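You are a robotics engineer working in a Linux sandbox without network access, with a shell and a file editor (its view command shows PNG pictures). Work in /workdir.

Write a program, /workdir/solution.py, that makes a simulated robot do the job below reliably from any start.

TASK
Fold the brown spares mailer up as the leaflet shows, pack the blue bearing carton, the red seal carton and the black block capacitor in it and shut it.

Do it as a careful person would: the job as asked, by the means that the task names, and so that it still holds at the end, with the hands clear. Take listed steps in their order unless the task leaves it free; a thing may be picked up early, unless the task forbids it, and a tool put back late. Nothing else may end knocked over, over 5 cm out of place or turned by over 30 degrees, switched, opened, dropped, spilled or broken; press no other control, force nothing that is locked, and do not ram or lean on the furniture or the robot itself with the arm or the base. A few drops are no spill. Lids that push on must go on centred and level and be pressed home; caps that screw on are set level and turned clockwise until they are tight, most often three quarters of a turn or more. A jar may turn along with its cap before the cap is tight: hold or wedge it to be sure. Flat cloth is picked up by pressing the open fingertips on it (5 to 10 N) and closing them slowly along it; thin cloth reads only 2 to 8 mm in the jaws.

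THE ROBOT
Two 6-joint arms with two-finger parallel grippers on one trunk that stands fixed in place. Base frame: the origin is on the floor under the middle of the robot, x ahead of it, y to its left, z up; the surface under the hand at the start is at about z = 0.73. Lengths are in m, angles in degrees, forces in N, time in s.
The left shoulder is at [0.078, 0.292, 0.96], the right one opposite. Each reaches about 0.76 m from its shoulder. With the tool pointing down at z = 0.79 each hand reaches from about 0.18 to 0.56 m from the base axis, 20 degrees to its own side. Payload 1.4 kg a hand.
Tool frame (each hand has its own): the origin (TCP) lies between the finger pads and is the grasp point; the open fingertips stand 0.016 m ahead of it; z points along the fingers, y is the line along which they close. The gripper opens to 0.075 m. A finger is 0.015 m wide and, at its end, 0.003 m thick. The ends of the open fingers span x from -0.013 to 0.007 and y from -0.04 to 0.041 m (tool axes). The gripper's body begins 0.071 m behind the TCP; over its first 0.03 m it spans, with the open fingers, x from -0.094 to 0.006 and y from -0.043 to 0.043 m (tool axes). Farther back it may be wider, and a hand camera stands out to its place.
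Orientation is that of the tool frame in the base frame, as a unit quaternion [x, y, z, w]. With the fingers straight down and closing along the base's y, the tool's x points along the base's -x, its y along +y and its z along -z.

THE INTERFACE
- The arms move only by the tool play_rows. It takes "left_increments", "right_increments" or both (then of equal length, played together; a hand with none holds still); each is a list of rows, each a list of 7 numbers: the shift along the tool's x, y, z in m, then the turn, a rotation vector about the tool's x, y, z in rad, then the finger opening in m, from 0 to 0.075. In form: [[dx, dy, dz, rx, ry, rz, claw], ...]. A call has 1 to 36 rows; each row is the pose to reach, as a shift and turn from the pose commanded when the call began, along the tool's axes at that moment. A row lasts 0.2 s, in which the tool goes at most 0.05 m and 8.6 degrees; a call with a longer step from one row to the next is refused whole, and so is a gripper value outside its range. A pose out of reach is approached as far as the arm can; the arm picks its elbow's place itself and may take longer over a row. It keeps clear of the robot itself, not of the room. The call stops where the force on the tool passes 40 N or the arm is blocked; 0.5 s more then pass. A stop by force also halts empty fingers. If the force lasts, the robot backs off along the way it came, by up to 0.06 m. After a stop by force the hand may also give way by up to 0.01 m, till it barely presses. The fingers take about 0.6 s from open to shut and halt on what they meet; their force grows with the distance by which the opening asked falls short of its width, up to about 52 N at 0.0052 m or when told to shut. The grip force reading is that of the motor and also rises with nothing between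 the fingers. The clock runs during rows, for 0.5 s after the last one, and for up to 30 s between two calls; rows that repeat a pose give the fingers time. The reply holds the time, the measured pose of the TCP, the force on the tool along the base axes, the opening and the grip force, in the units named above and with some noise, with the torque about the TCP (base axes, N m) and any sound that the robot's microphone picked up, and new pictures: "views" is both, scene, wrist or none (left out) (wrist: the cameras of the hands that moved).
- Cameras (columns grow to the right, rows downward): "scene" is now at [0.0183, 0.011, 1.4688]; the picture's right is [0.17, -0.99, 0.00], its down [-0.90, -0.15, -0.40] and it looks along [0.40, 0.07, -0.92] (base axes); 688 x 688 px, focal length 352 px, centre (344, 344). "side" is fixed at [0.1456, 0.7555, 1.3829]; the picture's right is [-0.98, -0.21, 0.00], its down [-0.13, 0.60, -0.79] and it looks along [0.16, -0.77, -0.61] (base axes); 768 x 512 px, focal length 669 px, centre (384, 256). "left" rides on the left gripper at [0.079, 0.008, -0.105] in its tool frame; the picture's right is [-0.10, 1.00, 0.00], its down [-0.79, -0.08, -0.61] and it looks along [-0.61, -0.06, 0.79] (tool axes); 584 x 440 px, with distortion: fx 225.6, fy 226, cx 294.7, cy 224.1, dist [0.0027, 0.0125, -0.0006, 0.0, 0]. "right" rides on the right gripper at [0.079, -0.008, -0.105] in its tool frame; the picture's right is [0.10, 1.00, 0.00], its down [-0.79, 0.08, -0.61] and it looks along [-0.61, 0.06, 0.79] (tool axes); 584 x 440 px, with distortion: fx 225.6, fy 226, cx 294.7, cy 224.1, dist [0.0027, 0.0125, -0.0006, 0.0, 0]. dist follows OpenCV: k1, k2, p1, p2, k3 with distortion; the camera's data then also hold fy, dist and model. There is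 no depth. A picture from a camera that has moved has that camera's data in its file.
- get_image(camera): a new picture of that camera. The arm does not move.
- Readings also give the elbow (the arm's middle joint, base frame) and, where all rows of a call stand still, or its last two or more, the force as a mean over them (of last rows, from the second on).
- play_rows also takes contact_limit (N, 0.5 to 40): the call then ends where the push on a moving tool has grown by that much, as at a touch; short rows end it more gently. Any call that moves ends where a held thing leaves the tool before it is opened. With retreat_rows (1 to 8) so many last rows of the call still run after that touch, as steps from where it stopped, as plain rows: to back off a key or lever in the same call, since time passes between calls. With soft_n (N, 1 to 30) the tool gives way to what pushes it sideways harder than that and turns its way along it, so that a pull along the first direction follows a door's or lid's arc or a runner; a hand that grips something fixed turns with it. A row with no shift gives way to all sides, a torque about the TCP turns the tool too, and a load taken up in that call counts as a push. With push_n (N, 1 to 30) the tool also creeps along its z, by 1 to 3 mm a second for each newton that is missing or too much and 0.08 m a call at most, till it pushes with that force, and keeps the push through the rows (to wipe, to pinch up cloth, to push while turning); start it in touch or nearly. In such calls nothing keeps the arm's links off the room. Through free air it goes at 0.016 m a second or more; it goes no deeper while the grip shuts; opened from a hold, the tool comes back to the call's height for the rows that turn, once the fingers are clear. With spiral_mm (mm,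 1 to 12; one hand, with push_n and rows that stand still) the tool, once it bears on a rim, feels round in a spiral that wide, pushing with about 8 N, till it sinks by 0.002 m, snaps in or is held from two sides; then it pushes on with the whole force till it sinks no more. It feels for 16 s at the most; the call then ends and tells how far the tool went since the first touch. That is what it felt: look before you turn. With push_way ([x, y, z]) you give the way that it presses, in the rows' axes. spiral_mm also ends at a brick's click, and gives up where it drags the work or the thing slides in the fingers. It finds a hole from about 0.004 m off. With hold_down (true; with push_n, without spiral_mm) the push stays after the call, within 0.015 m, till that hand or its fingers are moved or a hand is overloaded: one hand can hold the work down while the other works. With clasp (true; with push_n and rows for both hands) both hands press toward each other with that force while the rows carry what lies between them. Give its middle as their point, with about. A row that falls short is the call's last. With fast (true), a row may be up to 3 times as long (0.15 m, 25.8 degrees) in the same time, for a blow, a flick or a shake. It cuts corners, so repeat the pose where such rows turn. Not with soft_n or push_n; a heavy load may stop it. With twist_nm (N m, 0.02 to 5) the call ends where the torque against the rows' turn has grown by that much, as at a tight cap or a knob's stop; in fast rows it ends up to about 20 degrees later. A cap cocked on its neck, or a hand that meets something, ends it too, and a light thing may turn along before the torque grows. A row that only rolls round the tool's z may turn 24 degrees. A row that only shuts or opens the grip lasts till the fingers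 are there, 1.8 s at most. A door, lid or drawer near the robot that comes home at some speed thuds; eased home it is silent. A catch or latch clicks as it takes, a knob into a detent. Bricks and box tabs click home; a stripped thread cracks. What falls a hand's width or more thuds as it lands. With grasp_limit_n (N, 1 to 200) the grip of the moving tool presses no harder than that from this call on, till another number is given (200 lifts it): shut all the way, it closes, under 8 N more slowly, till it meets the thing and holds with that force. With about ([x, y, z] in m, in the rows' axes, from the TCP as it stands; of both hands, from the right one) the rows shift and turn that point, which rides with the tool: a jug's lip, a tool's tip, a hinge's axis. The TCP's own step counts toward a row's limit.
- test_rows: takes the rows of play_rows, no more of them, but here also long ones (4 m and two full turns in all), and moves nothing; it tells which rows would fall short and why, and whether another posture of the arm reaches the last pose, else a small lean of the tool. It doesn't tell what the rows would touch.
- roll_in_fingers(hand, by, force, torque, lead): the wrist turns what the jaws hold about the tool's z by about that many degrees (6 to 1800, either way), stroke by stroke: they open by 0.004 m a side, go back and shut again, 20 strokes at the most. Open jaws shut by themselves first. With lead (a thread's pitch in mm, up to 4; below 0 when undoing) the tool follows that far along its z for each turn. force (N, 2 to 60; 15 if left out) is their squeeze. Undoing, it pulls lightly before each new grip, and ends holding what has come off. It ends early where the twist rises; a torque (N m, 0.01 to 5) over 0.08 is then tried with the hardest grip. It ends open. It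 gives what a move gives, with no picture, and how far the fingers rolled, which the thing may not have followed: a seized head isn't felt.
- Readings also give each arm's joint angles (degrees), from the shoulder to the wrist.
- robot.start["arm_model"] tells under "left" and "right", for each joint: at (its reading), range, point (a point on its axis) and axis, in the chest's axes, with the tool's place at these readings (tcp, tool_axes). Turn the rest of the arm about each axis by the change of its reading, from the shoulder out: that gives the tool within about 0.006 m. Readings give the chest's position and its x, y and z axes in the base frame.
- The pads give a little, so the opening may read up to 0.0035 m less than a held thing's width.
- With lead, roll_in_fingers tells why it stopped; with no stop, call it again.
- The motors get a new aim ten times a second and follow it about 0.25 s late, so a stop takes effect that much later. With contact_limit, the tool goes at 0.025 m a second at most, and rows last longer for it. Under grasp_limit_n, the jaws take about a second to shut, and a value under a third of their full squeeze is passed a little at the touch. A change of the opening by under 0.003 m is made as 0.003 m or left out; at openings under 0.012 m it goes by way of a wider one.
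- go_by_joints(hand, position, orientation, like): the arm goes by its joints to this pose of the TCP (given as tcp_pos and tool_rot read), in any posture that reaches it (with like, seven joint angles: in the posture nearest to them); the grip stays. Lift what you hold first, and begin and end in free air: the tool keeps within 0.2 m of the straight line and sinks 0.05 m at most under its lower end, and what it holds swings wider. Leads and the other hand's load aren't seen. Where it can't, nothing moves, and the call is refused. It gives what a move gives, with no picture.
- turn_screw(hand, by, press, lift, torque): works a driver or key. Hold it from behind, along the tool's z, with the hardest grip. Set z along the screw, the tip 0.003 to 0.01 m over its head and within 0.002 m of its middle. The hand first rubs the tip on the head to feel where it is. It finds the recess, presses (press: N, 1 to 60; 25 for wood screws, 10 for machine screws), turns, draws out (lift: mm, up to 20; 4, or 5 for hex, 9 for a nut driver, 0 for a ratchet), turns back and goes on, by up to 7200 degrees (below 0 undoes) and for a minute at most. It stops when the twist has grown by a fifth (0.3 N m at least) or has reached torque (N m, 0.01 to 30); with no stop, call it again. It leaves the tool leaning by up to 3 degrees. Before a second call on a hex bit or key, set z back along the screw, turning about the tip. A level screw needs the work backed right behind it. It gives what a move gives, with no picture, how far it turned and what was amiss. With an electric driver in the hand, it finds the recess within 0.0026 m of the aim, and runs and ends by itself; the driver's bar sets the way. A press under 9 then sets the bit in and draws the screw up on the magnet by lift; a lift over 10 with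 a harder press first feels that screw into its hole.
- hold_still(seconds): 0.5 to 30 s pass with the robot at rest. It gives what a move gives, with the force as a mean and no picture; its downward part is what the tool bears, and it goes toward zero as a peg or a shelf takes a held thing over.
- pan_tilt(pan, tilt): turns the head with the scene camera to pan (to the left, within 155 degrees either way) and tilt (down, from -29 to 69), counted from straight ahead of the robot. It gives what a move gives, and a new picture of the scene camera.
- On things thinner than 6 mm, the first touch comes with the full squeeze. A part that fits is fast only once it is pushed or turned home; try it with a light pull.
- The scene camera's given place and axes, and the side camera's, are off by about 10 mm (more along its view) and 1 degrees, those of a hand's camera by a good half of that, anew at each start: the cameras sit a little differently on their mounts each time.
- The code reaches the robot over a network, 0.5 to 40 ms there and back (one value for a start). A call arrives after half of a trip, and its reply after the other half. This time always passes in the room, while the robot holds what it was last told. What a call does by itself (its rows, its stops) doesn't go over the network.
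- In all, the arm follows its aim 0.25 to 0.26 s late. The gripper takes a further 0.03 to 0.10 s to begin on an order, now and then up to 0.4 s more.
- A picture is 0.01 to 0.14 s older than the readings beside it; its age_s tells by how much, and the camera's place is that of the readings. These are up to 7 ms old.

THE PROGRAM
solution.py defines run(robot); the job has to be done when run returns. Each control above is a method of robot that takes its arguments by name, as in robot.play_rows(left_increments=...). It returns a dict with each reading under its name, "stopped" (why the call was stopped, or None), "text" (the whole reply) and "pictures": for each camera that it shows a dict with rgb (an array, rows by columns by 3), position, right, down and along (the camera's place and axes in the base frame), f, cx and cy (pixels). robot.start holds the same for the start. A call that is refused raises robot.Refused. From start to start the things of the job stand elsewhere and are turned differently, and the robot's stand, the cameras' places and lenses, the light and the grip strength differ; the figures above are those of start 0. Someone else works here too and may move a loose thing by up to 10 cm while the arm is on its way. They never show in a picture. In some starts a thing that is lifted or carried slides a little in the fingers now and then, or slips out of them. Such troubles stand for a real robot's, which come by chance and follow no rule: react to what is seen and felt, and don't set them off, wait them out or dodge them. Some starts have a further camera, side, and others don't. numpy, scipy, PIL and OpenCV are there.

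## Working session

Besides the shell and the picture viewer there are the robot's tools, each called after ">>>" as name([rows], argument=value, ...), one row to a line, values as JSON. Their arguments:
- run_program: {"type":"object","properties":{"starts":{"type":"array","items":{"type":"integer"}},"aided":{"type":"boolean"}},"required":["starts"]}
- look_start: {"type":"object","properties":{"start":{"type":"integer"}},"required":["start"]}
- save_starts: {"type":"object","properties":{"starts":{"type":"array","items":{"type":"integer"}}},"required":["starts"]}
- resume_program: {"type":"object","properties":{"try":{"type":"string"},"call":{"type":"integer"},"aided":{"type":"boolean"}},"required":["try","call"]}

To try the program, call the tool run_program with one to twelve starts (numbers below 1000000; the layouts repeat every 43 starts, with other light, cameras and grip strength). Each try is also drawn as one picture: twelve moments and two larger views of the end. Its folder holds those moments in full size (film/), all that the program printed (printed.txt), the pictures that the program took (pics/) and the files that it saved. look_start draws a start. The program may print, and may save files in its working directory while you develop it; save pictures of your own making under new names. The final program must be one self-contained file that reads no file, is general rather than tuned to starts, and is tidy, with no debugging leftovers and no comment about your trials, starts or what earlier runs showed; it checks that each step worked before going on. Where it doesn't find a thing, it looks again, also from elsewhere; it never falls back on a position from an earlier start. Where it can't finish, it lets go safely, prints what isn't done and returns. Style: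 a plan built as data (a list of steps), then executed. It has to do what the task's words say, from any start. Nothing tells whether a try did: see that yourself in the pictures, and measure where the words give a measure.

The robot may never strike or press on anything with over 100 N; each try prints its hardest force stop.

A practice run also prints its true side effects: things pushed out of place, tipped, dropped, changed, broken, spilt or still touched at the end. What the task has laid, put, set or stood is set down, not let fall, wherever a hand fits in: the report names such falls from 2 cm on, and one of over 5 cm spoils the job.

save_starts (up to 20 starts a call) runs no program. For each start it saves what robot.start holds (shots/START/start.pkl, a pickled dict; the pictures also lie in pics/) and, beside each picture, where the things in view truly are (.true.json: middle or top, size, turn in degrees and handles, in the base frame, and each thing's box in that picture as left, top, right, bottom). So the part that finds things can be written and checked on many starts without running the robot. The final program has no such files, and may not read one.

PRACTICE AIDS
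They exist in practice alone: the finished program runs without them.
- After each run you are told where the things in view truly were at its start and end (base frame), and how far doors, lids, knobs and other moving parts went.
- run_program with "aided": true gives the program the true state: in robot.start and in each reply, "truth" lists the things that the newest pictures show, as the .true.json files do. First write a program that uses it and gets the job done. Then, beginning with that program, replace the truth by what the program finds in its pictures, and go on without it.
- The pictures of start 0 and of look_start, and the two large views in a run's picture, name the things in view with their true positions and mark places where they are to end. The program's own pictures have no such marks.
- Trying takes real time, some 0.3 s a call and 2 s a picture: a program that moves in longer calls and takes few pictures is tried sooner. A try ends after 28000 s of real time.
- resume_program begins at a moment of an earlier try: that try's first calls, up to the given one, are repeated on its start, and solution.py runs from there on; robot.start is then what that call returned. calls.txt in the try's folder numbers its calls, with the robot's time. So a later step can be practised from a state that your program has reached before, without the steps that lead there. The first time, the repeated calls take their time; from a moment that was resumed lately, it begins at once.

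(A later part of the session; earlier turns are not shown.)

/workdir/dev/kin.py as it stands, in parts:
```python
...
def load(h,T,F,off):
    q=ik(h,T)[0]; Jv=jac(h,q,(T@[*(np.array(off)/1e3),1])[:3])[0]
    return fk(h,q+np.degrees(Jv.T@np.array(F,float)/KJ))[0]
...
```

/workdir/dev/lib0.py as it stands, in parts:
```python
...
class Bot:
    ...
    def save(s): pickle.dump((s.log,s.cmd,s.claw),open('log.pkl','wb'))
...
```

```bash
cd /workdir; cat dev/st.py | tail -n +251; cat dev/e32.py; cat tools/sheet.py
```

```text
        s.both(lambda g:(None,0.)); print(s.b.r['left_opening'],s.b.r['right_opening']); s.look('squeezed')
        s.both(lambda g:[s.vee(g,-24,3,0.,a,F=3) for a in np.linspace(L,top,5)[1:]],v=.06); s.look('lid forward')
    def let_wing(s,g,L=45):
        s.go(HAND_OF[g],[s.vee(g,-18,16,.026,L),s.vee(g,0,18,.032,L,50),s.vee(g,60,18,.032,L,60)],v=.06); s.go(HAND_OF[g],s.park(HAND_OF[g])); s.look('wing free')
    def tuck_in(s,g,L=45):
        h=HAND_OF[g]
        s.go(h,[s.tuck_pose(g,L,0,.075,25,off=50),s.tuck_pose(g,L,0,.075,25,off=10)]); s.look('over tuck')
        for q,op,tl,r in((40,.075,18,42),(75,.07,5,40),(95,.06,-3,38),(108,.05,-8,36)): s.go(h,s.tuck_pose(g,L,q,op,tl,r),v=.06); s.look(f'tuck {q}')
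        s.let_wing(-g,L)
        for L,q,op,tl,r in((48,124,.04,-15,34),(58,122,.04,-20,32),(66,118,.042,-20,30)): s.go(h,s.tuck_pose(g,L,q,op,tl,r),v=.05); s.look(f'lid {L}')
        P=lambda L,tl,F:(s.T(h,spot('lid',{'b':90,'lid':L},(g*10,176,-2)),rx(tl)@Rh(g,0,0,90),(0,0,-F),(0,-g*38.5,16)),.075)
        s.go(h,[P(67,-12,1),P(78,-5,4),P(88,0,7)],v=.04); s.look('down'); s.go(h,pose(p=(0,0,.05))@s.b.cmd[h]); s.look('off')
    def press(s,g,F=14):
        h=HAND_OF[g]; P=lambda L,off=1.5,F=0:s.T(h,spot('lid',{'b':90,'lid':L},(0,200,-off)),Rh(g,0,0,90),(0,0,-F))
        s.go(h,[(P(75,25),0),P(80)]); s.go(h,P(90,F=F),v=.04,hold=2); s.look('pressed'); s.go(h,[P(90,50),s.park(h)]); s.look('shut')
    def wall_pose(s,g,up=0,F=0): return s.T(HAND_OF[g],(g*90,-8,38+up),rx(25)@Rh(g,0),(0,0,-F))
    def take_wall(s,g):
        h=HAND_OF[g]; s.go(h,[(s.wall_pose(g,60),.036),s.wall_pose(g)]); s.go(h,(None,0.),grasp_limit_n=200)
    def leave_wall(s,g):
        h=HAND_OF[g]; s.go(h,(None,.03)); s.go(h,[s.b.cmd[h]@pose(p=(0,0,-.1)),s.park(h)])
    def turn(s,g,yaw,x=.385,y=0):
        h=HAND_OF[g]; B=pose(rz(yaw),(x,y,.73)); T=s.b.meas(h); U=pose(p=(0,0,.003)); s.go(h,[U@T,U@B@inv(s.B)@T,B@inv(s.B)@T],v=.1); s.leave_wall(g); s.look('turned')
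    def pack(s,g,name,x):
        h=HAND_OF[g]; T,t=s.pick(h,name)
        if t:
            c=(T@[*TIP,1])[:3]; o=np.array([.06,-.3*g,c[2]]); D=pose(p=unit(c-o)*(.42-np.linalg.norm(c-o)))@T
            s.go(h,[pose(p=(0,0,.012))@T,pose(p=(0,0,.012))@D,D]); s.go(h,(None,.075)); s.go(h,[pose(p=(0,0,.06))@D,s.park(h)]); s.look(); T,t=s.pick(h,name)
        R=Rh(g,0,0,90); w=s.b.r[h+'_opening']
        s.go(h,[pose(p=(0,0,.1))@T,s.T(h,(g*170,-20,100),R),s.T(h,(x,-12,100),R),s.T(h,(x,-2,70),R)]); s.go(h,s.T(h,(x,-2,6),R),v=.06); s.look('in')
        s.go(h,(None,w+.008)); s.go(h,[s.T(h,(x,-2,70),R),s.T(h,(x,-15,100),R),s.T(h,(g*170,-30,110),R),s.park(h)]); s.look('out')
        it=s.b.truth.get(name); print(it and ((inv(s.B)@[*it['centre'],1])[:3]*1e3).round(), it and (it['yaw'],it['tilt']))
    def squeeze(s,top=45):
        L=s.A['lid']+s.A['b']-90
        s.both(lambda g:[s.vee(g,70,10,.04,L,54),s.vee(g,36,10,.04,L,52)]); s.look('behind wings')
        s.both(lambda g:[s.vee(g,d,f,op,L,u) for d,f,op,u in((20,24,.04,50),(0,26,.034,46),(-14,20,.028,44),(-27,14,.021,44))],v=.05); s.look('pushed')
        s.both(lambda g:[s.vee(g,-26,4,.006,L),s.vee(g,-25,3,0.,L)],v=.03,hold=2); print(s.b.r['left_opening'],s.b.r['right_opening']); s.look('squeezed')
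        s.both(lambda g:[s.vee(g,-24,3,0.,a,F=4) for a in np.linspace(L,top,5)[1:]],v=.06); s.look('lid forward')
    def vgrip(s,g,lid,tuck,tilt,r=38,op=None,x=10,off=1.5,ff=0):
        A={'b':90,'lid':lid,'tuck':tuck}; p=spot('tuck',A,(g*x,214+r,-off)); P=panel('lid',A); n=P[:3,2]; q=spot('lid',A,(0,200,-1.5)); e=rx(tilt)@[0,1,0]
        op=op or ((q-p)@n)/(e@n)/1e3
        return (s.T(HAND_OF[g],p,rx(tilt)@Rh(g,0,0,90),ff*effort('tuck',A,(0,214+r)),(0,g*op*500,16)),op)
    def tuck_in(s,g,L=45):
        h=HAND_OF[g]
        s.go(h,[s.vgrip(g,L,0,25,42,.075,off=50),s.vgrip(g,L,0,25,42,.075,off=10)]); s.look('over tuck')
        s.go(h,[s.vgrip(g,L,q,tl,40,.075,ff=1) for q,tl in((20,22),(45,15),(70,8),(88,3))],v=.06); s.look('tuck 88')
        s.go(h,s.vgrip(g,L,100,-2,38),v=.04); s.look('vee')
        s.let_wing(-g,L)
        for L,q,tl in((46,126,-12),(56,124,-17),(66,120,-17)): s.go(h,s.vgrip(g,L,q,tl,37),v=.05); s.look(f'lid {L}')
        P=lambda L,tl,F:(s.T(h,spot('lid',{'b':90,'lid':L},(g*10,176,-2)),rx(tl)@Rh(g,0,0,90),(0,0,-F),(0,-g*38.5,16)),.075)
        s.go(h,[P(67,-12,1),P(78,-5,4),P(88,0,7)],v=.04); s.look('down'); s.go(h,pose(p=(0,0,.05))@s.b.cmd[h]); s.look('off')
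    def take_wall(s,g):
        h=HAND_OF[g]; s.go(h,[(s.T(h,(g*130,-70,140),rx(25)@Rh(g,0)),.036),s.wall_pose(g)@pose(p=(0,0,-.055)),s.wall_pose(g)]); s.go(h,(None,0.),grasp_limit_n=200)
    def leave_wall(s,g):
        h=HAND_OF[g]; s.go(h,(None,.03)); s.go(h,[s.b.cmd[h]@pose(p=(0,0,-.11)),s.park(h)])
    def turn(s,g,yaw,x=.385,y=0):
        h=HAND_OF[g]; B=pose(rz(yaw),(x,y,.73)); T=s.b.meas(h); U=pose(p=(0,0,.003)); s.go(h,[U@T,U@B@inv(s.B)@T,B@inv(s.B)@T],v=.1); s.leave_wall(g); s.look('turned')
    def see(s,tag=None): B=s.B; s.look(tag); s.B=B
    def squeeze(s,top=45):
        L=s.A['lid']+s.A['b']-90
        s.both(lambda g:[s.vee(g,70,10,.04,L,54),s.vee(g,36,10,.04,L,52)]); s.see('behind wings')
        s.both(lambda g:[s.vee(g,d,f,op,L,u) for d,f,op,u in((20,24,.04,50),(0,26,.034,46),(-14,20,.028,44),(-27,14,.021,44))],v=.05); s.see('pushed')
        s.both(lambda g:[s.vee(g,-26,4,.006,L),s.vee(g,-25,3,0.,L)],v=.03,hold=2); print(s.b.r['left_opening'],s.b.r['right_opening']); s.see('squeezed')
        s.B=pose(rz(-90),(.385,0,.73)); s.both(lambda g:[s.vee(g,-24,3,0.,a,F=4) for a in np.linspace(L,top,5)[1:]],v=.06); s.see('lid forward')
    def let_wing(s,g,L=45):
        s.go(HAND_OF[g],[s.vee(g,-18,16,.026,L),s.vee(g,0,18,.032,L,50),s.vee(g,60,18,.032,L,60)],v=.06); s.go(HAND_OF[g],s.park(HAND_OF[g])); s.see('wing free')
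    def tuck_in(s,g,L=45):
        h=HAND_OF[g]; o=HAND_OF[-g]; H=s.b.cmd[o]
        s.go(h,[s.vgrip(g,L,0,25,42,.075,off=50),s.vgrip(g,L,0,25,42,.075,off=10)]); s.see('over tuck')
        S=((20,22,.075),(45,15,.075),(70,8,.075),(90,2,.075),(105,-4,.068),(118,-10,.058))
        s.b.move(**{h:[s.vgrip(g,L,q,tl,40,op,ff=1) for q,tl,op in S],o:[load(o,H,s.B[:3,:3]@(effort('tuck',{'b':90,'lid':L,'tuck':q},(0,254))*[0,-.7,0]),TIPM) for q,*_ in S]},v=.06); s.see('tuck 118')
        s.b.move(**{h:s.vgrip(g,L,124,-12,39),o:H},v=.04); s.see('vee')
        s.let_wing(-g,L)
        for L,q,tl in((56,124,-17),(66,120,-17)): s.go(h,s.vgrip(g,L,q,tl,37),v=.05); s.see(f'lid {L}')
        P=lambda L,tl,F:(s.T(h,spot('lid',{'b':90,'lid':L},(g*10,176,-2)),rx(tl)@Rh(g,0,0,90),(0,0,-F),(0,-g*38.5,16)),.075)
        s.go(h,[P(67,-12,1),P(78,-5,4),P(88,0,7)],v=.04); s.see('down'); s.go(h,pose(p=(0,0,.05))@s.b.cmd[h]); s.look('off')
    def on_tuck(s,g,lid,tuck,tilt,r=40,off=4,rest=0):
        A={'b':90,'lid':lid,'tuck':tuck}
        return s.T(HAND_OF[g],spot('tuck',A,(g*18,214+r,-off)),rx(tilt)@Rh(g,38,0,90),effort('tuck',A,(0,214+r),rest))
    def on_lid(s,g,lid,u=65,off=6,F=(0,0,0),x=22,lean=40):
        return s.T(HAND_OF[g],spot('lid',{'b':90,'lid':lid},(g*x,114.5+u,-off)),Rh(g,lean,0,90),F)
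    def tuck_in(s,g,L=45):
        h=HAND_OF[g]; o=HAND_OF[-g]; H=s.b.cmd[o]
        s.go(h,[(s.on_tuck(g,L,0,10,off=60),0),s.on_tuck(g,L,0,10,off=12)]); s.see('over tuck')
        def stroke(S,rest=0): s.b.move(**{h:[s.on_tuck(g,L,q,tl,rest=rest) for q,tl in S],o:[load(o,H,s.B[:3,:3]@(effort('tuck',{'b':90,'lid':L,'tuck':q},(0,254),rest)*[0,-.7,0]),TIPM) for q,*_ in S]},v=.06)
        stroke(((20,10),(45,10),(70,12),(90,15),(110,20),(128,22))); s.see('tuck deep')
        stroke(((105,20),(82,15)),66); s.see('tuck back')
        s.go(o,[s.vee(-g,-18,16,.026,L),s.vee(-g,0,18,.032,L,50),s.vee(-g,60,18,.032,L,60)],v=.06); s.see('wing free')
        s.go(o,[(s.T(o,(-g*150,10,160),Rh(-g,50,0,90)),0),s.on_lid(-g,L,off=50),s.on_lid(-g,L)]); s.see('on lid')
        for L,q,r in((46,102,40),(48,120,38),(57,120,35),(66,116,30)):
            s.b.move(**{h:s.on_tuck(g,L,q,22,r,rest=66),o:s.on_lid(-g,L,F=(0,-2.5,-2))},v=.05); s.see(f'lid {L} {q}')
        s.b.move(**{h:[s.T(h,(g*18,-62,90),rx(22)@Rh(g,38,0,90)),s.T(h,(g*100,-80,150),rx(22)@Rh(g,38,0,90)),s.park(h)],o:s.on_lid(-g,L+2,F=(0,0,-3))}); s.see('tuck free')
        s.go(o,[s.on_lid(-g,78,F=(0,0,-5)),s.on_lid(-g,88,F=(0,0,-8))],v=.04); s.see('down'); s.go(o,pose(p=(0,0,.04))@s.b.cmd[o]); s.look('off')
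    def let_wings(s,L=45):
        s.both(lambda g:[s.vee(g,-22,18,.024,L),s.vee(g,-8,24,.031,L-4,48),s.vee(g,10,24,.036,L-8,52),s.vee(g,60,20,.036,L-8,60)],v=.06); s.both(lambda g:s.park(HAND_OF[g])); s.look('wings free')
    def on_tuck(s,g,lid,tuck,tilt,r=40,off=4,rest=0,ff=1):
        A={'b':90,'lid':lid,'tuck':tuck}; N=effort('tuck',A,(0,214+r),rest)
        return s.T(HAND_OF[g],spot('tuck',A,(0,214+r,-off)),rx(tilt)@Rh(g,25,0,90),ff*N)
    def stop_pose(s,g,F=0,y=60,z=45): return s.T(HAND_OF[g],(0,y,z),rx(-3)@Rh(g,18,0,90),(0,-F,0))
    def tuck_steps(s,g,S,rest=0,**kw):
        s.b.move(**{HAND_OF[g]:[s.on_tuck(g,L,q,tl,r,rest=rest) for L,q,tl,r in S],HAND_OF[-g]:[s.stop_pose(-g,max(0,.8*effort('tuck',{'b':90,'lid':L,'tuck':q},(0,214+r),rest)[1])) for L,q,tl,r in S]},v=.06,**kw)
    def tuck_fold(s,g):
        h=HAND_OF[g]; o=HAND_OF[-g]; L=s.A['lid']+s.A['b']-90
        s.b.move(**{h:[(s.T(h,(g*60,-10,260),Rh(g,25,0,90)),0),s.on_tuck(g,L,0,5,44,off=14)],o:(s.T(o,(-g*150,90,130),Rh(-g,25,0,90)),0)}); s.see('over tuck')
        s.go(h,[s.on_tuck(g,a,0,8,44,ff=0) for a in np.linspace(L,72,4)[1:]],v=.1); s.see('lid low')
        s.go(o,[s.stop_pose(-g,0,80,90),s.stop_pose(-g,0,72),s.stop_pose(-g)]); s.see('stop')
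        s.tuck_steps(g,((82,12,10,44),(80,35,12,44),(76,60,15,43),(72,85,20,42))); s.see('tuck down')
        s.go(h,[s.on_tuck(g,55,60,15,44,off=12,ff=0),s.on_tuck(g,42,45,10,34,off=25,ff=0)]); s.look('tuck rest')
    def tuck_in(s,g):
        h=HAND_OF[g]; o=HAND_OF[-g]; L=s.A['lid']+s.A['b']-90; t=s.A['tuck']
        s.b.move(**{h:s.on_tuck(g,L,t,10,34,off=8,ff=0),o:s.stop_pose(-g)})
        s.tuck_steps(g,((L+6,t+15,10,34),(48,85,14,34),(46,105,18,34),(45,126,22,34)),t); s.see('tuck pushed')
        s.tuck_steps(g,((55,124,22,33),(65,120,22,32)),t); s.see('tuck low')
        s.b.move(**{h:[s.T(h,(0,-56,80),rx(22)@Rh(g,25,0,90)),s.T(h,(0,-75,90),rx(22)@Rh(g,25,0,90)),s.T(h,(0,-70,150),Rh(g,15,0,90))],o:[s.stop_pose(-g),s.stop_pose(-g,0,75),s.stop_pose(-g,0,80,130),s.park(o)]}); s.look('tuck free')
    def press(s,g,F=14):
        h=HAND_OF[g]; P=lambda L,off=1.5,F=0:s.T(h,spot('lid',{'b':90,'lid':L},(0,198,-off)),Rh(g,0,0,90),(0,0,-F))
        s.go(h,[(P(60,25),0),P(64)]); s.go(h,[P(78,F=3),P(90,F=F)],v=.04,hold=2); s.look('pressed'); s.go(h,[P(90,50),s.park(h)]); s.look('shut')
    def on_tuck(s,g,lid,tuck,tilt,r=40,off=4,rest=0,ff=1):
        A={'b':90,'lid':lid,'tuck':tuck}; N=effort('tuck',A,(0,214+r),rest)
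        return s.T(HAND_OF[g],spot('tuck',A,(0,214+r,-off)),rx(tilt)@Rh(g,36,0,90),ff*N)
    def stop_pose(s,g,F=0,y=60,z=50,x=3): return s.T(HAND_OF[g],(g*x,y,z),rx(-4)@Rh(g,35,0,90),(0,-F,0))
    def tuck_grip(s,g,lid,tuck,back=0,F=0,lean=35):
        A={'b':90,'lid':lid,'tuck':tuck}; R=rx(lid+tuck)@Rh(g,lean,0,90)
        return s.T(HAND_OF[g],spot('tuck',A,(g*42,242,0))-back*R[:,2],R,F if F else None)
    def tuck_twist(s,g,top=100,lid=-15):
        h=HAND_OF[g]; s.go(h,[(s.tuck_grip(g,0,0,70),.05),s.tuck_grip(g,0,0)]); s.go(h,(None,0.),grasp_limit_n=200); s.see('tuck held')
        s.go(h,[s.tuck_grip(g,lid*u,top*u,F=(0,1.6*u,0)) for u in (.2,.4,.6,.8,1)],hold=1); s.see('tuck twisted')
        s.go(h,[s.tuck_grip(g,lid*.5,top*.8),s.tuck_grip(g,2,top*.55)]); s.go(h,(None,.03)); s.go(h,[s.tuck_grip(g,2,top*.55,60),s.park(h)]); s.see('tuck rest')
    def wing_grip(s,g,a,lid=0,d=30,u=56,phi=58,back=0,F=0):
        P=panel('w'+K[g],{'b':90,'lid':lid,'w'+K[g]:a}); Q=rx(max(0,-lid))@P[:3,:3]; z=Q@[-g*sind(phi),-cosd(phi),0]; x=Q@[g*cosd(phi),-sind(phi),0]
        return s.T(HAND_OF[g],(P@[g*(82.2+d),114.5+u,0,1])[:3]-back*z,frame(z,x),(0,0,-F))
    def tuck_in(s,g):
        h=HAND_OF[g]; o=HAND_OF[-g]; L=s.A['lid']+s.A['b']-90; t=s.A['tuck']
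        s.b.move(**{h:[(s.T(h,(g*60,-60,230),rx(14)@Rh(g,36,0,90)),0),s.on_tuck(g,L,t,14,34,off=16,ff=0)],o:(s.stop_pose(-g,0,75,110,130),0)}); s.see('over tuck')
        s.go(h,[s.on_tuck(g,(L+50)/2,t+4,14,34,rest=t),s.on_tuck(g,52,t+10,14,34,rest=t)],v=.08); s.see('lid low')
        s.go(o,[s.stop_pose(-g,0,74,55,30),s.stop_pose(-g)]); s.see('stop')
        s.tuck_steps(g,((50,85,16,34),(47,105,19,34),(45,126,22,34)),t); s.see('tuck pushed')
        s.tuck_steps(g,((55,124,22,33),(65,120,22,32)),t); s.see('tuck low'); R=rx(22)@Rh(g,36,0,90)
        s.b.move(**{h:[s.T(h,(0,-56,80),R),s.T(h,(0,-75,90),R),s.T(h,(g*40,-75,140),R)],o:[s.stop_pose(-g),s.stop_pose(-g,0,72),s.stop_pose(-g,0,75,110,130),s.park(o)]}); s.look('tuck free')
    def wall_pose(s,g,up=0,F=0): return s.T(HAND_OF[g],(g*90,-20,40+up),rx(40)@Rh(g,0),(0,0,-F))
    def take_wall(s,g):
        h=HAND_OF[g]; s.go(h,[(s.T(h,(g*130,-80,130),rx(40)@Rh(g,0)),.036),s.wall_pose(g)@pose(p=(0,0,-.06)),s.wall_pose(g)]); s.go(h,(None,0.),grasp_limit_n=200)
    def tuck_twist(s,g,top=92,lid=-19):
        h=HAND_OF[g]; s.go(h,[(s.tuck_grip(g,0,0,70),.05),s.tuck_grip(g,0,0)]); s.go(h,(None,0.),grasp_limit_n=200); s.see('tuck held')
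        s.go(h,[s.tuck_grip(g,lid*u,top*u,F=(0,1.6*u,0)) for u in (.2,.4,.6,.8,1)],hold=1); s.see('tuck twisted')
        s.go(h,[s.tuck_grip(g,lid*.6,top*.65),s.tuck_grip(g,6,top*.52)]); s.go(h,(None,.03)); s.go(h,[s.tuck_grip(g,2,top*.55,60),s.park(h)]); s.see('tuck rest')
    def turn(s,g,yaw,x=.385,y=0,keep=False):
        h=HAND_OF[g]; B=pose(rz(yaw),(x,y,.73)); T=s.b.meas(h); U=pose(p=(0,0,.003)); s.go(h,[U@T,U@B@inv(s.B)@T,B@inv(s.B)@T],v=.1)
        if not keep: s.leave_wall(g)
        s.look('turned')
    def take_wall(s,g):
        h=HAND_OF[g]; s.go(h,[(s.T(h,(g*140,-20,125),rx(40)@Rh(g,0)),.036),s.wall_pose(g,45),s.wall_pose(g)]); s.go(h,(None,0.),grasp_limit_n=200)
    def leave_wall(s,g):
        h=HAND_OF[g]; s.go(h,(None,.03)); s.go(h,[s.wall_pose(g,45),s.T(h,(g*140,-20,125),rx(40)@Rh(g,0)),s.park(h)])
    def pack(s,g,name,x):
        h=HAND_OF[g]; T,t=s.pick(h,name)
        if t:
            c=(T@[*TIP,1])[:3]; o=np.array([.06,-.3*g,c[2]]); D=pose(p=unit(c-o)*(.42-np.linalg.norm(c-o)))@T
            s.go(h,[pose(p=(0,0,.012))@T,pose(p=(0,0,.012))@D,D]); s.go(h,(None,.075)); s.go(h,[pose(p=(0,0,.06))@D,s.park(h)]); s.look(); T,t=s.pick(h,name)
        R=Rh(g,0,0,90); w=s.b.r[h+'_opening']; way=[s.park(h),s.T(h,(g*160,-45,130),R),s.T(h,(x,-18,100),R),s.T(h,(x,-2,70),R)]
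        s.go(h,[pose(p=(0,0,.05))@T]+way); s.go(h,s.T(h,(x,-2,6),R),v=.06); s.see('in')
        s.go(h,(None,w+.008)); s.go(h,way[::-1]); s.look('out')
        it=s.b.truth.get(name); print(it and ((inv(s.B)@[*it['centre'],1])[:3]*1e3).round(), it and (it['yaw'],it.get('tilt')))
    def clamp(s,g,lid=0,u=40,deep=28):
        h=HAND_OF[g]; s.go(h,[s.vee(g,90,20,.04,lid,u+20),s.vee(g,-deep,20,.04,lid,u)]); s.go(h,(None,0.),grasp_limit_n=200); s.go(h,s.vee(g,-deep,1.5,0.,lid,u,F=4)); s.see('clamped')
    def unclamp(s,g,lid=0,u=40):
        h=HAND_OF[g]; s.go(h,(None,.03)); s.go(h,s.vee(g,75,15,.03,lid,u+15))
    def fold_wing(s,g,L=0):
        h=HAND_OF[g]
        s.go(h,[s.vee(g,75,-22,.04,L,56),s.vee(g,36,-18,.04,L,54)]); s.see('behind wing')
        s.go(h,[s.vee(g,d,f,op,L,u) for d,f,op,u in((32,6,.04,52),(20,22,.04,50),(0,26,.034,46),(-14,20,.028,44),(-27,14,.021,44))],v=.06); s.see('pushed')
        s.go(h,[s.vee(g,-26,4,.006,L),s.vee(g,-25,3,0.,L,F=3)],v=.03,hold=2); print(s.b.r[h+'_opening']); s.see('squeezed')
    def tilt_lid(s,top=50):
        s.both(lambda g:[s.vee(g,-24,3,0.,a,F=4) for a in np.linspace(0,top,5)[1:]],v=.06); s.see('lid forward')
    def vee(s,g,d,f,op,lid=0,u=44,phi=70,F=0):
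        "front finger's pad d outward of the wing's hinge and f before the lid"
        P=panel('lid',{'b':90,'lid':lid}); F=(0,0,-F) if np.isscalar(F) else F
        return (s.T(HAND_OF[g],(P@[g*(82.2+d),114.5+u,f,1])[:3],rx(max(lid,3))@Rh(g,phi,0,90),F,(0,g*op*500,16)),op)
    def fold_wing(s,g,L=0,phi=76):
        h=HAND_OF[g]; k='w'+K[g]
        def Q(q,r,op,u): return s.vee(g,r*cosd(q)+2*sind(q),r*sind(q)-3*cosd(q)*(1+cosd(q))*.5-1.5*cosd(q),op,L,u,phi,effort(k,{'b':90,'lid':L,k:q},(g*(82.2+r),170)))
        s.go(h,[s.vee(g,80,-24,.05,L,56,phi),s.vee(g,42,-20,.05,L,56,phi)]); s.see('behind wing')
        s.go(h,[Q(*a) for a in((10,42,.052,56),(30,42,.052,56),(50,42,.052,56),(70,41,.052,55),(90,40,.05,54))],v=.06); s.see('90')
        s.go(h,[Q(*a) for a in((110,38,.043,52),(130,36,.034,50),(150,34,.022,48))],v=.06); s.see('150')
        s.go(h,[s.vee(g,-32,4,.006,L,48,phi),s.vee(g,-31,3,0.,L,48,phi,F=3)],v=.03,hold=2); print(s.b.r[h+'_opening']); s.see('squeezed')
    def tilt_lid(s,top=50):
        s.both(lambda g:[s.vee(g,-31,3,0.,a,48,76,F=4) for a in np.linspace(0,top,5)[1:]],v=.06); s.see('lid forward')
    def let_wings(s,L=45):
        s.both(lambda g:[s.vee(g,-29,20,.026,L,48,76),s.vee(g,-12,28,.035,L-4,50,76),s.vee(g,10,28,.04,L-8,54,76),s.vee(g,60,22,.04,L-8,60,76)],v=.06); s.both(lambda g:s.park(HAND_OF[g])); s.look('wings free')
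    def clamp(s,g,lid=0,u=26,deep=20,phi=72):
        h=HAND_OF[g]; s.go(h,[s.vee(g,90,20,.04,lid,u+30,phi),s.vee(g,-deep,20,.04,lid,u,phi)]); s.go(h,(None,0.),grasp_limit_n=200); s.go(h,s.vee(g,-deep,1.5,0.,lid,u,phi,F=4)); s.see('clamped')
    def fold_tuck(s,g,L=0,phi=76,wait=0):
        h=HAND_OF[g]
        def Q(q,r,op,d=-34,k=1):
            off=1.5+7*sind(q)+7*max(0,cosd(q)); return s.vee(g,d,r*sind(q)-off*cosd(q),op,L,99.5+r*cosd(q)+off*sind(q),phi,k*effort('tuck',{'b':90,'lid':L,'tuck':q},(0,214+r)))
        s.go(h,[s.vee(g,80,-24,.055,L,140,phi),s.vee(g,-34,-24,.055,L,140,phi)]); s.see('behind tuck')
        s.go(h,[Q(*a) for a in((10,41,.055),(30,41,.055),(50,41,.055),(70,41,.055),(90,41,.055))],v=.06); s.see('90')
        s.go(h,[Q(*a) for a in((110,40,.05),(130,39,.042),(150,38,.028))],v=.06); s.see('150')
        s.go(h,[s.vee(g,-34,6,.009,L,62,phi),s.vee(g,-34,5,0.,L,62,phi)],v=.03,hold=2); print(s.b.r[h+'_opening']); s.see('squeezed')
        if wait: s.b.call('hold_still',seconds=wait)
        s.go(h,[Q(150,38,.03,k=0),Q(125,40,.048,k=0),Q(100,44,.06,k=0),Q(85,48,.06,k=0),Q(85,48,.06,70,0)],v=.08); s.see('tuck rest')
    def fold_wing(s,g,L=0,phi=75):
        h=HAND_OF[g]; k='w'+K[g]
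        def Q(q,r,op,u): return s.vee(g,r*cosd(q)+2*sind(q),r*sind(q)-3*cosd(q)*(1+cosd(q))*.5-1.5*cosd(q),op,L,u,phi,effort(k,{'b':90,'lid':L,k:q},(g*(82.2+r),170)))
        s.go(h,[s.vee(g,75,-24,.05,L,56,64),s.vee(g,42,-20,.05,L,56,phi)]); s.see('behind wing')
        s.go(h,[Q(*a) for a in((10,42,.052,56),(30,42,.052,56),(50,42,.052,56),(70,41,.052,55),(90,40,.05,53))],v=.06); s.see('90')
        s.go(h,[Q(*a) for a in((110,38,.043,50),(130,35,.034,47),(150,32,.022,45))],v=.06); s.see('150')
        s.go(h,[s.vee(g,-29,5,.008,L,45,phi),s.vee(g,-28,4,0.,L,45,phi,F=3)],v=.03,hold=2); print(s.b.r[h+'_opening']); s.see('squeezed')
    def tilt_lid(s,top=40):
        s.both(lambda g:[s.vee(g,-28,4,0.,a,45,76,F=4) for a in np.linspace(0,top,5)[1:]],v=.06); s.see('lid forward')
    def let_wings(s,L=40):
        s.both(lambda g:[s.vee(g,-28,4,0.,L*.5,45,76),s.vee(g,-26,20,.026,L*.5,45,76),s.vee(g,-10,30,.04,L*.5,48,76),s.vee(g,12,30,.045,L*.5,52,76),s.vee(g,60,26,.045,L*.5,60,66)],v=.06); s.both(lambda g:s.park(HAND_OF[g])); s.look('wings free')
    def ridge(s,g,L,q,tilt,w=.044,up=0,F=0,x=15):
        c=spot('lid',{'b':90,'lid':L},(g*x,214,0)); bis=rx(L+q/2-90)@[0,0,1.]; d=(w*500-1.5/cosd((180-q)/2))/np.tan(np.radians((180-q)/2))
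        return (s.T(HAND_OF[g],c-(d-up)*bis,rx(tilt)@Rh(g,10,0,90),(0,0,-F)),w)
    def shut(s,g,F=16):
        h=HAND_OF[g]; L=s.A['lid']+s.A['b']-90; q=s.A['tuck']
        s.go(h,[(s.T(h,(g*130,-20,215),Rh(g,10,0,90)),.044),s.ridge(g,L,q,0,up=55),s.ridge(g,L,q,-3,up=12)]); s.see('over ridge')
        for a,q,t,f in((35,108,0,2),(50,113,13,2),(58,115,22,3),(66,115,28,3)): s.go(h,s.ridge(g,a,q,t,F=f),v=.05); s.see(f'lid {a}')
        P=lambda L,u,tl,op,F:(s.T(h,spot('lid',{'b':90,'lid':L},(g*15,114.5+u,-1.5)),rx(tl)@Rh(g,10,0,90),(0,0,-F),(0,-g*(op*500+1.5),16)),op)
        s.go(h,[P(70,66,12,.052,3),P(75,66,2,.07,4)],v=.05); s.see('front finger clear')
        s.go(h,[P(82,68,0,.075,4),P(90,72,0,.075,6)],v=.04); s.see('down')
        s.go(h,P(90,72,0,.075,F),v=.02,hold=3); s.see('pressed')
        s.go(h,[P(90,72,0,.075,0),(pose(p=(0,0,.06))@P(90,72,0,.075,0)[0],.075),s.park(h)]); s.look('off')
def run(robot):
    b=resumed(robot,'055_start29',265); b.strict=True; J=Job(b); J.only=('lid','tuck','wl','wr')
    try:
        J.A.update(lid=19,b=90); J.shut(-1); b.call('hold_still',seconds=10); J.look('later')
    except SystemExit as e: print(e); J.look('abort')
import sys,glob
from PIL import Image,ImageDraw
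# usage: sheet.py out cols scale files...
out,cols,sc=sys.argv[1],int(sys.argv[2]),float(sys.argv[3]); fs=sys.argv[4:]
ims=[]
for f in fs:
    im=Image.open(f).convert('RGB')
    if 'left' in f.split('/')[-1] or 'right' in f.split('/')[-1]: im=im.rotate(180)
    im=im.resize((int(im.width*sc),int(im.height*sc)),Image.LANCZOS); ImageDraw.Draw(im).text((3,3),f.split('/')[-1],fill=(255,255,0)); ims.append(im)
w=max(i.width for i in ims);h=max(i.height for i in ims)
W=Image.new('RGB',(w*cols,h*((len(ims)+cols-1)//cols)))
for i,im in enumerate(ims): W.paste(im,((i%cols)*w,(i//cols)*h))
W.save(out)
```

```bash
cd /workdir; python - <<'E'
from PIL import Image,ImageDraw
fs=['329','331','333','335','337','339']
W=Image.new('RGB',(1500,1000))
for i,f in enumerate(fs):
    im=Image.open(f'runs/056_start29/pics/{f}_scene.png').crop((300,260,500,460)).resize((500,500),Image.LANCZOS)
    ImageDraw.Draw(im).text((3,3),f,fill=(255,255,0)); W.paste(im,((i%3)*500,(i//3)*500))
W.save('/tmp/a.png')
E
ls runs/056_start29/film; tail -25 runs/056_start29/calls.txt
```

```text
00_446s.png
01_471s.png
02_475s.png
03_480s.png
04_482s.png
05_483s.png
06_485s.png
07_487s.png
08_488s.png
09_490s.png
10_505s.png
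11_505s.png
262 467.5 s get_image
263 470.7 s play_rows
264 474.7 s play_rows
265 474.8 s get_image
266 474.8 s get_image
267 479.7 s play_rows
268 479.7 s get_image
269 481.6 s play_rows
270 481.7 s get_image
271 482.9 s play_rows
272 482.9 s get_image
273 483.9 s play_rows
274 484.0 s get_image
275 485.0 s play_rows
276 485.0 s get_image
277 486.6 s play_rows
278 486.7 s get_image
279 488.1 s play_rows
280 488.1 s get_image
281 489.9 s play_rows
282 489.9 s get_image
283 493.9 s play_rows
284 494.0 s get_image
285 504.6 s hold_still
286 504.6 s get_image
```

View /tmp/a.png

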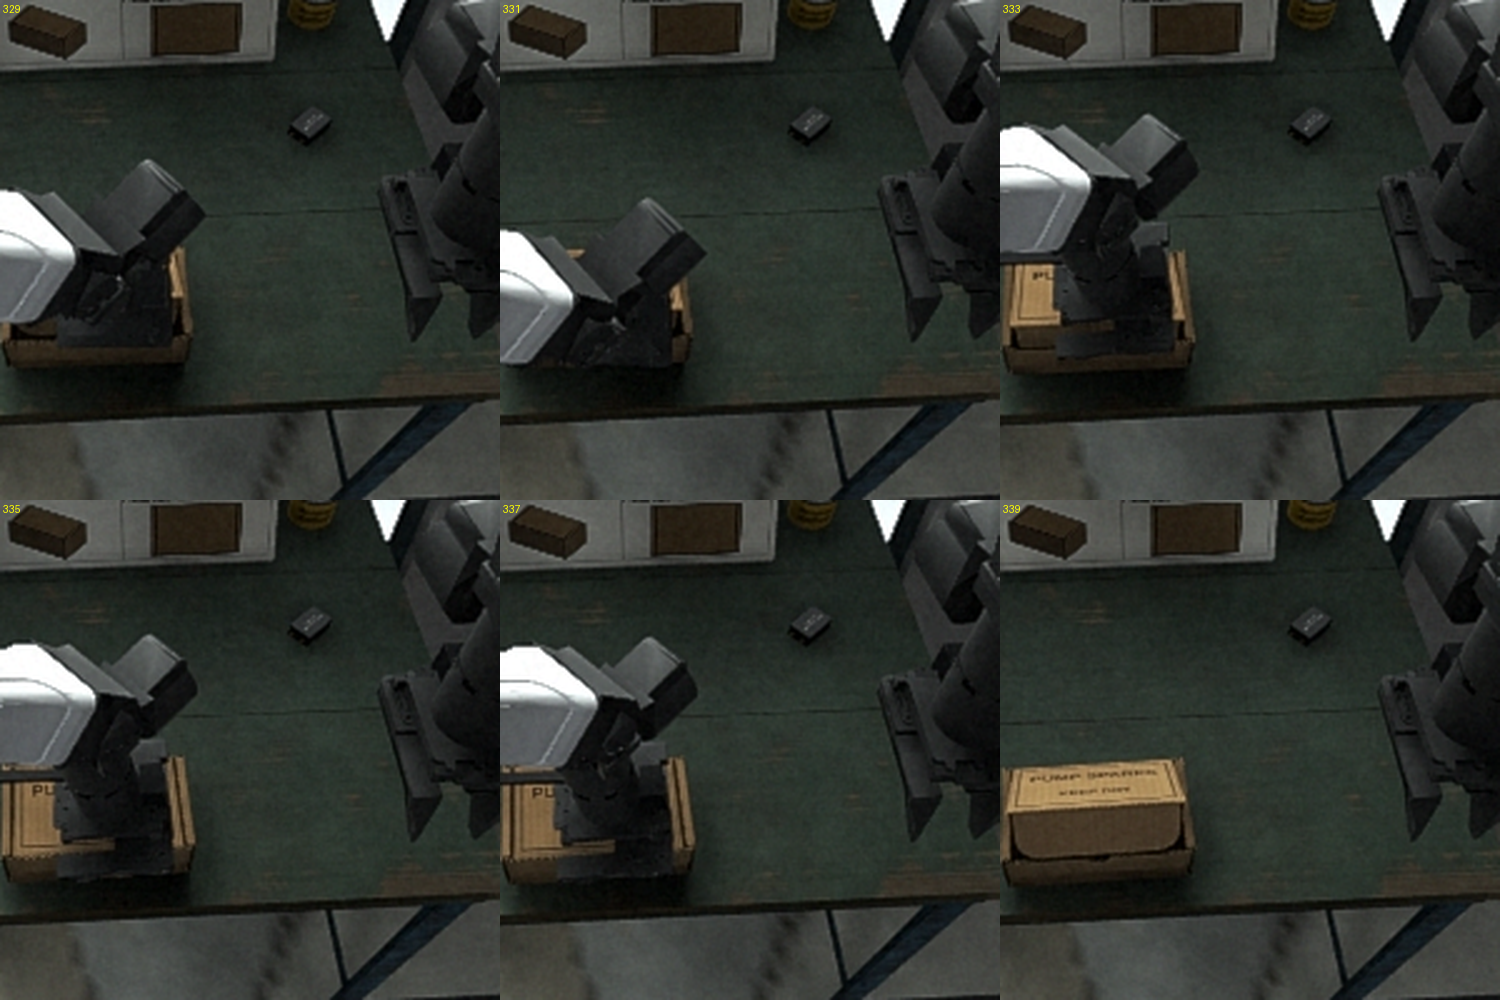

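```bash
cd /workdir; cat dev/e30.py dev/e31.py; cat runs/054_start29/printed.txt; cat runs/055_start29/printed.txt; python - <<'E'
import json,glob
d=json.load(open(sorted(glob.glob('shots/29/pics/*scene*.true.json'))[0]))
for t in (d if isinstance(d,list) else d['things']):
    if 'lid' in t['name'] or 'tuck' in t['name'] or t['name'].endswith('mailer') or 'inner' in t['name']: print(t)
E
```

```text
def run(robot):
    b=resumed(robot,'044_start29',223); b.strict=True; J=Job(b); J.only=('lid','tuck','wl','wr')
    def need(c):
        if not c: raise SystemExit('check')
    try:
        J.clamp(1); J.fold_tuck(-1,wait=20); J.fold_wing(-1); need(b.r['left_opening']>.001); J.unclamp(1); J.fold_wing(1); need(b.r['right_opening']>.001); J.tilt_lid(); J.let_wings(); b.call('hold_still',seconds=10); J.look('later')
    except SystemExit as e: print(e); J.look('abort')
def run(robot):
    b=resumed(robot,'054_start29',239); b.strict=True; J=Job(b); J.only=('lid','tuck','wl','wr')
    def need(c):
        if not c: raise SystemExit('check')
    try:
        J.B=pose(rz(-90),(.385,0,.73)); J.go('right',J.vee(1,-12,1.5,0.,0,26,72,F=4)); J.look('squared')
        J.fold_wing(-1); need(b.r['left_opening']>.001); J.unclamp(1); J.fold_wing(1); need(b.r['right_opening']>.001); J.tilt_lid(); J.let_wings(); J.shut(-1); b.call('hold_still',seconds=10); J.look('later')
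    except SystemExit as e: print(e); J.look('abort')
228 clamped lid=3 | 0.384 0.013 0.731 -95.0 0 | l[-246 -134  198][-1  0  1] r[71 50 91][0 0 4] 
  >> heard click
  >> heard click
230 behind tuck lid=3 | 0.384 0.013 0.732 -95.0 0 | l[-39 100 205][0 2 0] r[71 49 91][-1  0  4] 
232 90 wr=4 lid=4 tuck=64 | 0.378 0.011 0.731 -92.0 0 | l[-38  50 179][-1  3  8] r[71 49 91][ 1 -1  4] 
234 150 lid=3 tuck=157 | 0.382 0.013 0.733 -95.0 1 | l[-41  51 136][ 0 -3  4] r[71 51 91][0 2 3] 
0.0076
236 squeezed lid=4 tuck=172 | 0.386 0.012 0.731 -94.0 0 | l[-37  44 133][-3  2  6] r[71 47 91][1 0 1] 
239 tuck rest tuck=104 | 0.386 0.012 0.731 -95.0 0 | l[-144   27  179][ 1 -2 -1] r[70 48 91][1 1 1] 
  >> left hand out of reach, approached as far as the arm can row 3 (row 3: joint 6 at its end (1 is at the shoulder); short by 0.02 m and 1.0 degrees)
STOP None [('left hand out of reach, approached as far as the arm can', 'row 3 (row 3: joint 6 at its end (1 is at the shoulder); short by 0.02 m and 1.0 degrees)')]
stopped
  >> left hand out of reach, approached as far as the arm can row 3 (row 3: joint 6 at its end (1 is at the shoulder); short by 0.02 m and 1.0 degrees)
241 abort tuck=104 | 0.386 0.012 0.732 -95.0 0 | l[-150   78  132][ 2 -1  1] r[70 48 91][0 0 4] 
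242 squared tuck=104 | 0.383 0.003 0.732 -91.0 1 | l[-151   41  179][0 0 0] r[71 50 91][-1 -2  3] 
244 behind wing tuck=104 | 0.383 0.002 0.732 -91.0 0 | l[-126   97  119][-1  0  1] r[71 50 91][-2 -1  3] 
246 90 tuck=104 wl=87 | 0.381 0.001 0.732 -90.0 0 | l[-85  40 118][-3  2 -1] r[70 50 91][ 0 -2  4] 
248 150 tuck=104 wl=157 | 0.384 0.002 0.732 -91.0 1 | l[-56  51 113][-1 -3  0] r[71 50 91][1 1 4] 
0.0056
250 squeezed lid=4 tuck=104 wl=172 | 0.387 -0.001 0.732 -90.0 0 | l[-57  46 111][-2  2  6] r[69 48 92][2 0 2] 
254 behind wing lid=4 tuck=104 wl=172 | 0.388 -0.001 0.731 -89.0 0 | l[-56  45 111][0 0 5] r[124  86 122][1 2 0] 
256 90 lid=5 tuck=104 wl=172 wr=96 | 0.386 -0.001 0.732 -90.0 0 | l[-56  45 111][-2  0  4] r[ 82  34 120][ 2  1 -1] 
258 150 lid=5 tuck=104 wl=172 wr=162 | 0.389 -0.002 0.732 -88.0 0 | l[-56  45 111][0 1 5] r[ 54  43 113][ 1 -2  0] 
0.0063
260 squeezed lid=4 tuck=104 wl=172 wr=172 | 0.39 0.0 0.731 -89.0 0 | l[-56  44 111][-4  1  5] r[ 53  41 112][5 0 4] 
262 lid forward lid=41 tuck=104 wl=172 wr=172 | 0.387 0.002 0.731 -90.0 0 | l[-56  17  95][-5  1  5] r[53 15 99][ 4 -2  5] 
265 wings free lid=41 tuck=104 wl=103 wr=99 | 0.391 0.001 0.731 -91.0 0 | l[-266 -126  199][ 0  0 -1] r[ 270 -118  201][-1 -1  0] 
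267 over ridge lid=19 tuck=113 wl=103 wr=99 | 0.421 -0.002 0.731 -101.0 0 | l[-11 -48 125][-1 -2  1] r[290 -99 201][0 0 0] 
269 lid 35 lid=21 tuck=115 wl=103 wr=99 | 0.43 -0.003 0.731 -102.0 0 | l[-11 -52 117][0 0 2] r[ 292 -103  201][0 0 0] 
271 lid 50 lid=18 tuck=104 wl=103 wr=99 | 0.431 -0.003 0.731 -102.0 0 | l[ -8 -61  97][1 2 0] r[ 293 -104  201][ 0  0 -1] 
273 lid 58 lid=18 tuck=104 wl=103 wr=99 | 0.431 -0.003 0.731 -102.0 0 | l[ -7 -67  84][0 0 0] r[ 293 -104  201][ 1  0 -1] 
275 lid 66 lid=18 tuck=104 wl=103 wr=99 | 0.431 -0.003 0.731 -102.0 0 | l[ -7 -71  73][0 0 0] r[ 293 -104  201][ 0 -1  0] 
277 front finger clear lid=18 tuck=104 wl=103 wr=99 | 0.431 -0.003 0.731 -102.0 0 | l[ -1 -94  78][0 0 0] r[ 293 -104  201][ 0 -1  1] 
279 down lid=18 tuck=104 wl=103 wr=99 | 0.431 -0.003 0.731 -102.0 0 | l[   0 -106   62][0 1 1] r[ 293 -104  201][0 0 0] 
281 pressed lid=18 tuck=104 wl=103 wr=99 | 0.431 -0.003 0.731 -102.0 0 | l[  -1 -116   57][-1 -1  0] r[ 293 -104  201][-1 -1  1] 
283 off lid=18 tuck=104 wl=103 wr=99 | 0.431 -0.003 0.731 -102.0 0 | l[-233 -214  198][0 1 0] r[ 293 -104  201][-1  0  1] 
285 later lid=18 tuck=104 wl=103 wr=99 | 0.431 -0.003 0.731 -102.0 0 | l[-233 -215  198][ 0  0 -1] r[ 293 -104  201][-1 -1  1] 
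{'name': 'brown spares mailer', 'centre': [0.42, -0.002, 0.731], 'size': [0.186, 0.103, 0.003], 'yaw': -89.0, 'tilt': 0, 'foot_top_z': [0.73, 0.733], 'box': [305, 360, 375, 398]}
{'name': 'brown spares mailer right inner wall', 'centre': [0.425, -0.195, 0.731], 'handles': [[0.425, -0.219, 0.731]], 'moves': 'turns', 'axis': [-1.0, -0.03, 0.0], 'pivot': [0.424, -0.165, 0.731], 'now': -0.0, 'shut_open': [90.0, 0.0], 'box': [394, 359, 422, 391]}
{'name': 'brown spares mailer right lid wing', 'centre': [0.587, -0.102, 0.731], 'handles': [[0.597, -0.125, 0.731]], 'moves': 'turns', 'axis': [-1.0, -0.03, 0.0], 'pivot': [0.584, -0.079, 0.731], 'now': 0.0, 'shut_open': [90.0, 0.0], 'box': [361, 319, 379, 342]}
{'name': 'brown spares mailer lid', 'centre': [0.584, 0.003, 0.731], 'moves': 'turns', 'axis': [0.03, -1.0, 0.0], 'pivot': [0.534, 0.001, 0.731], 'now': -0.0, 'shut_open': [90.0, 0.0], 'box': [309, 317, 364, 346]}
```

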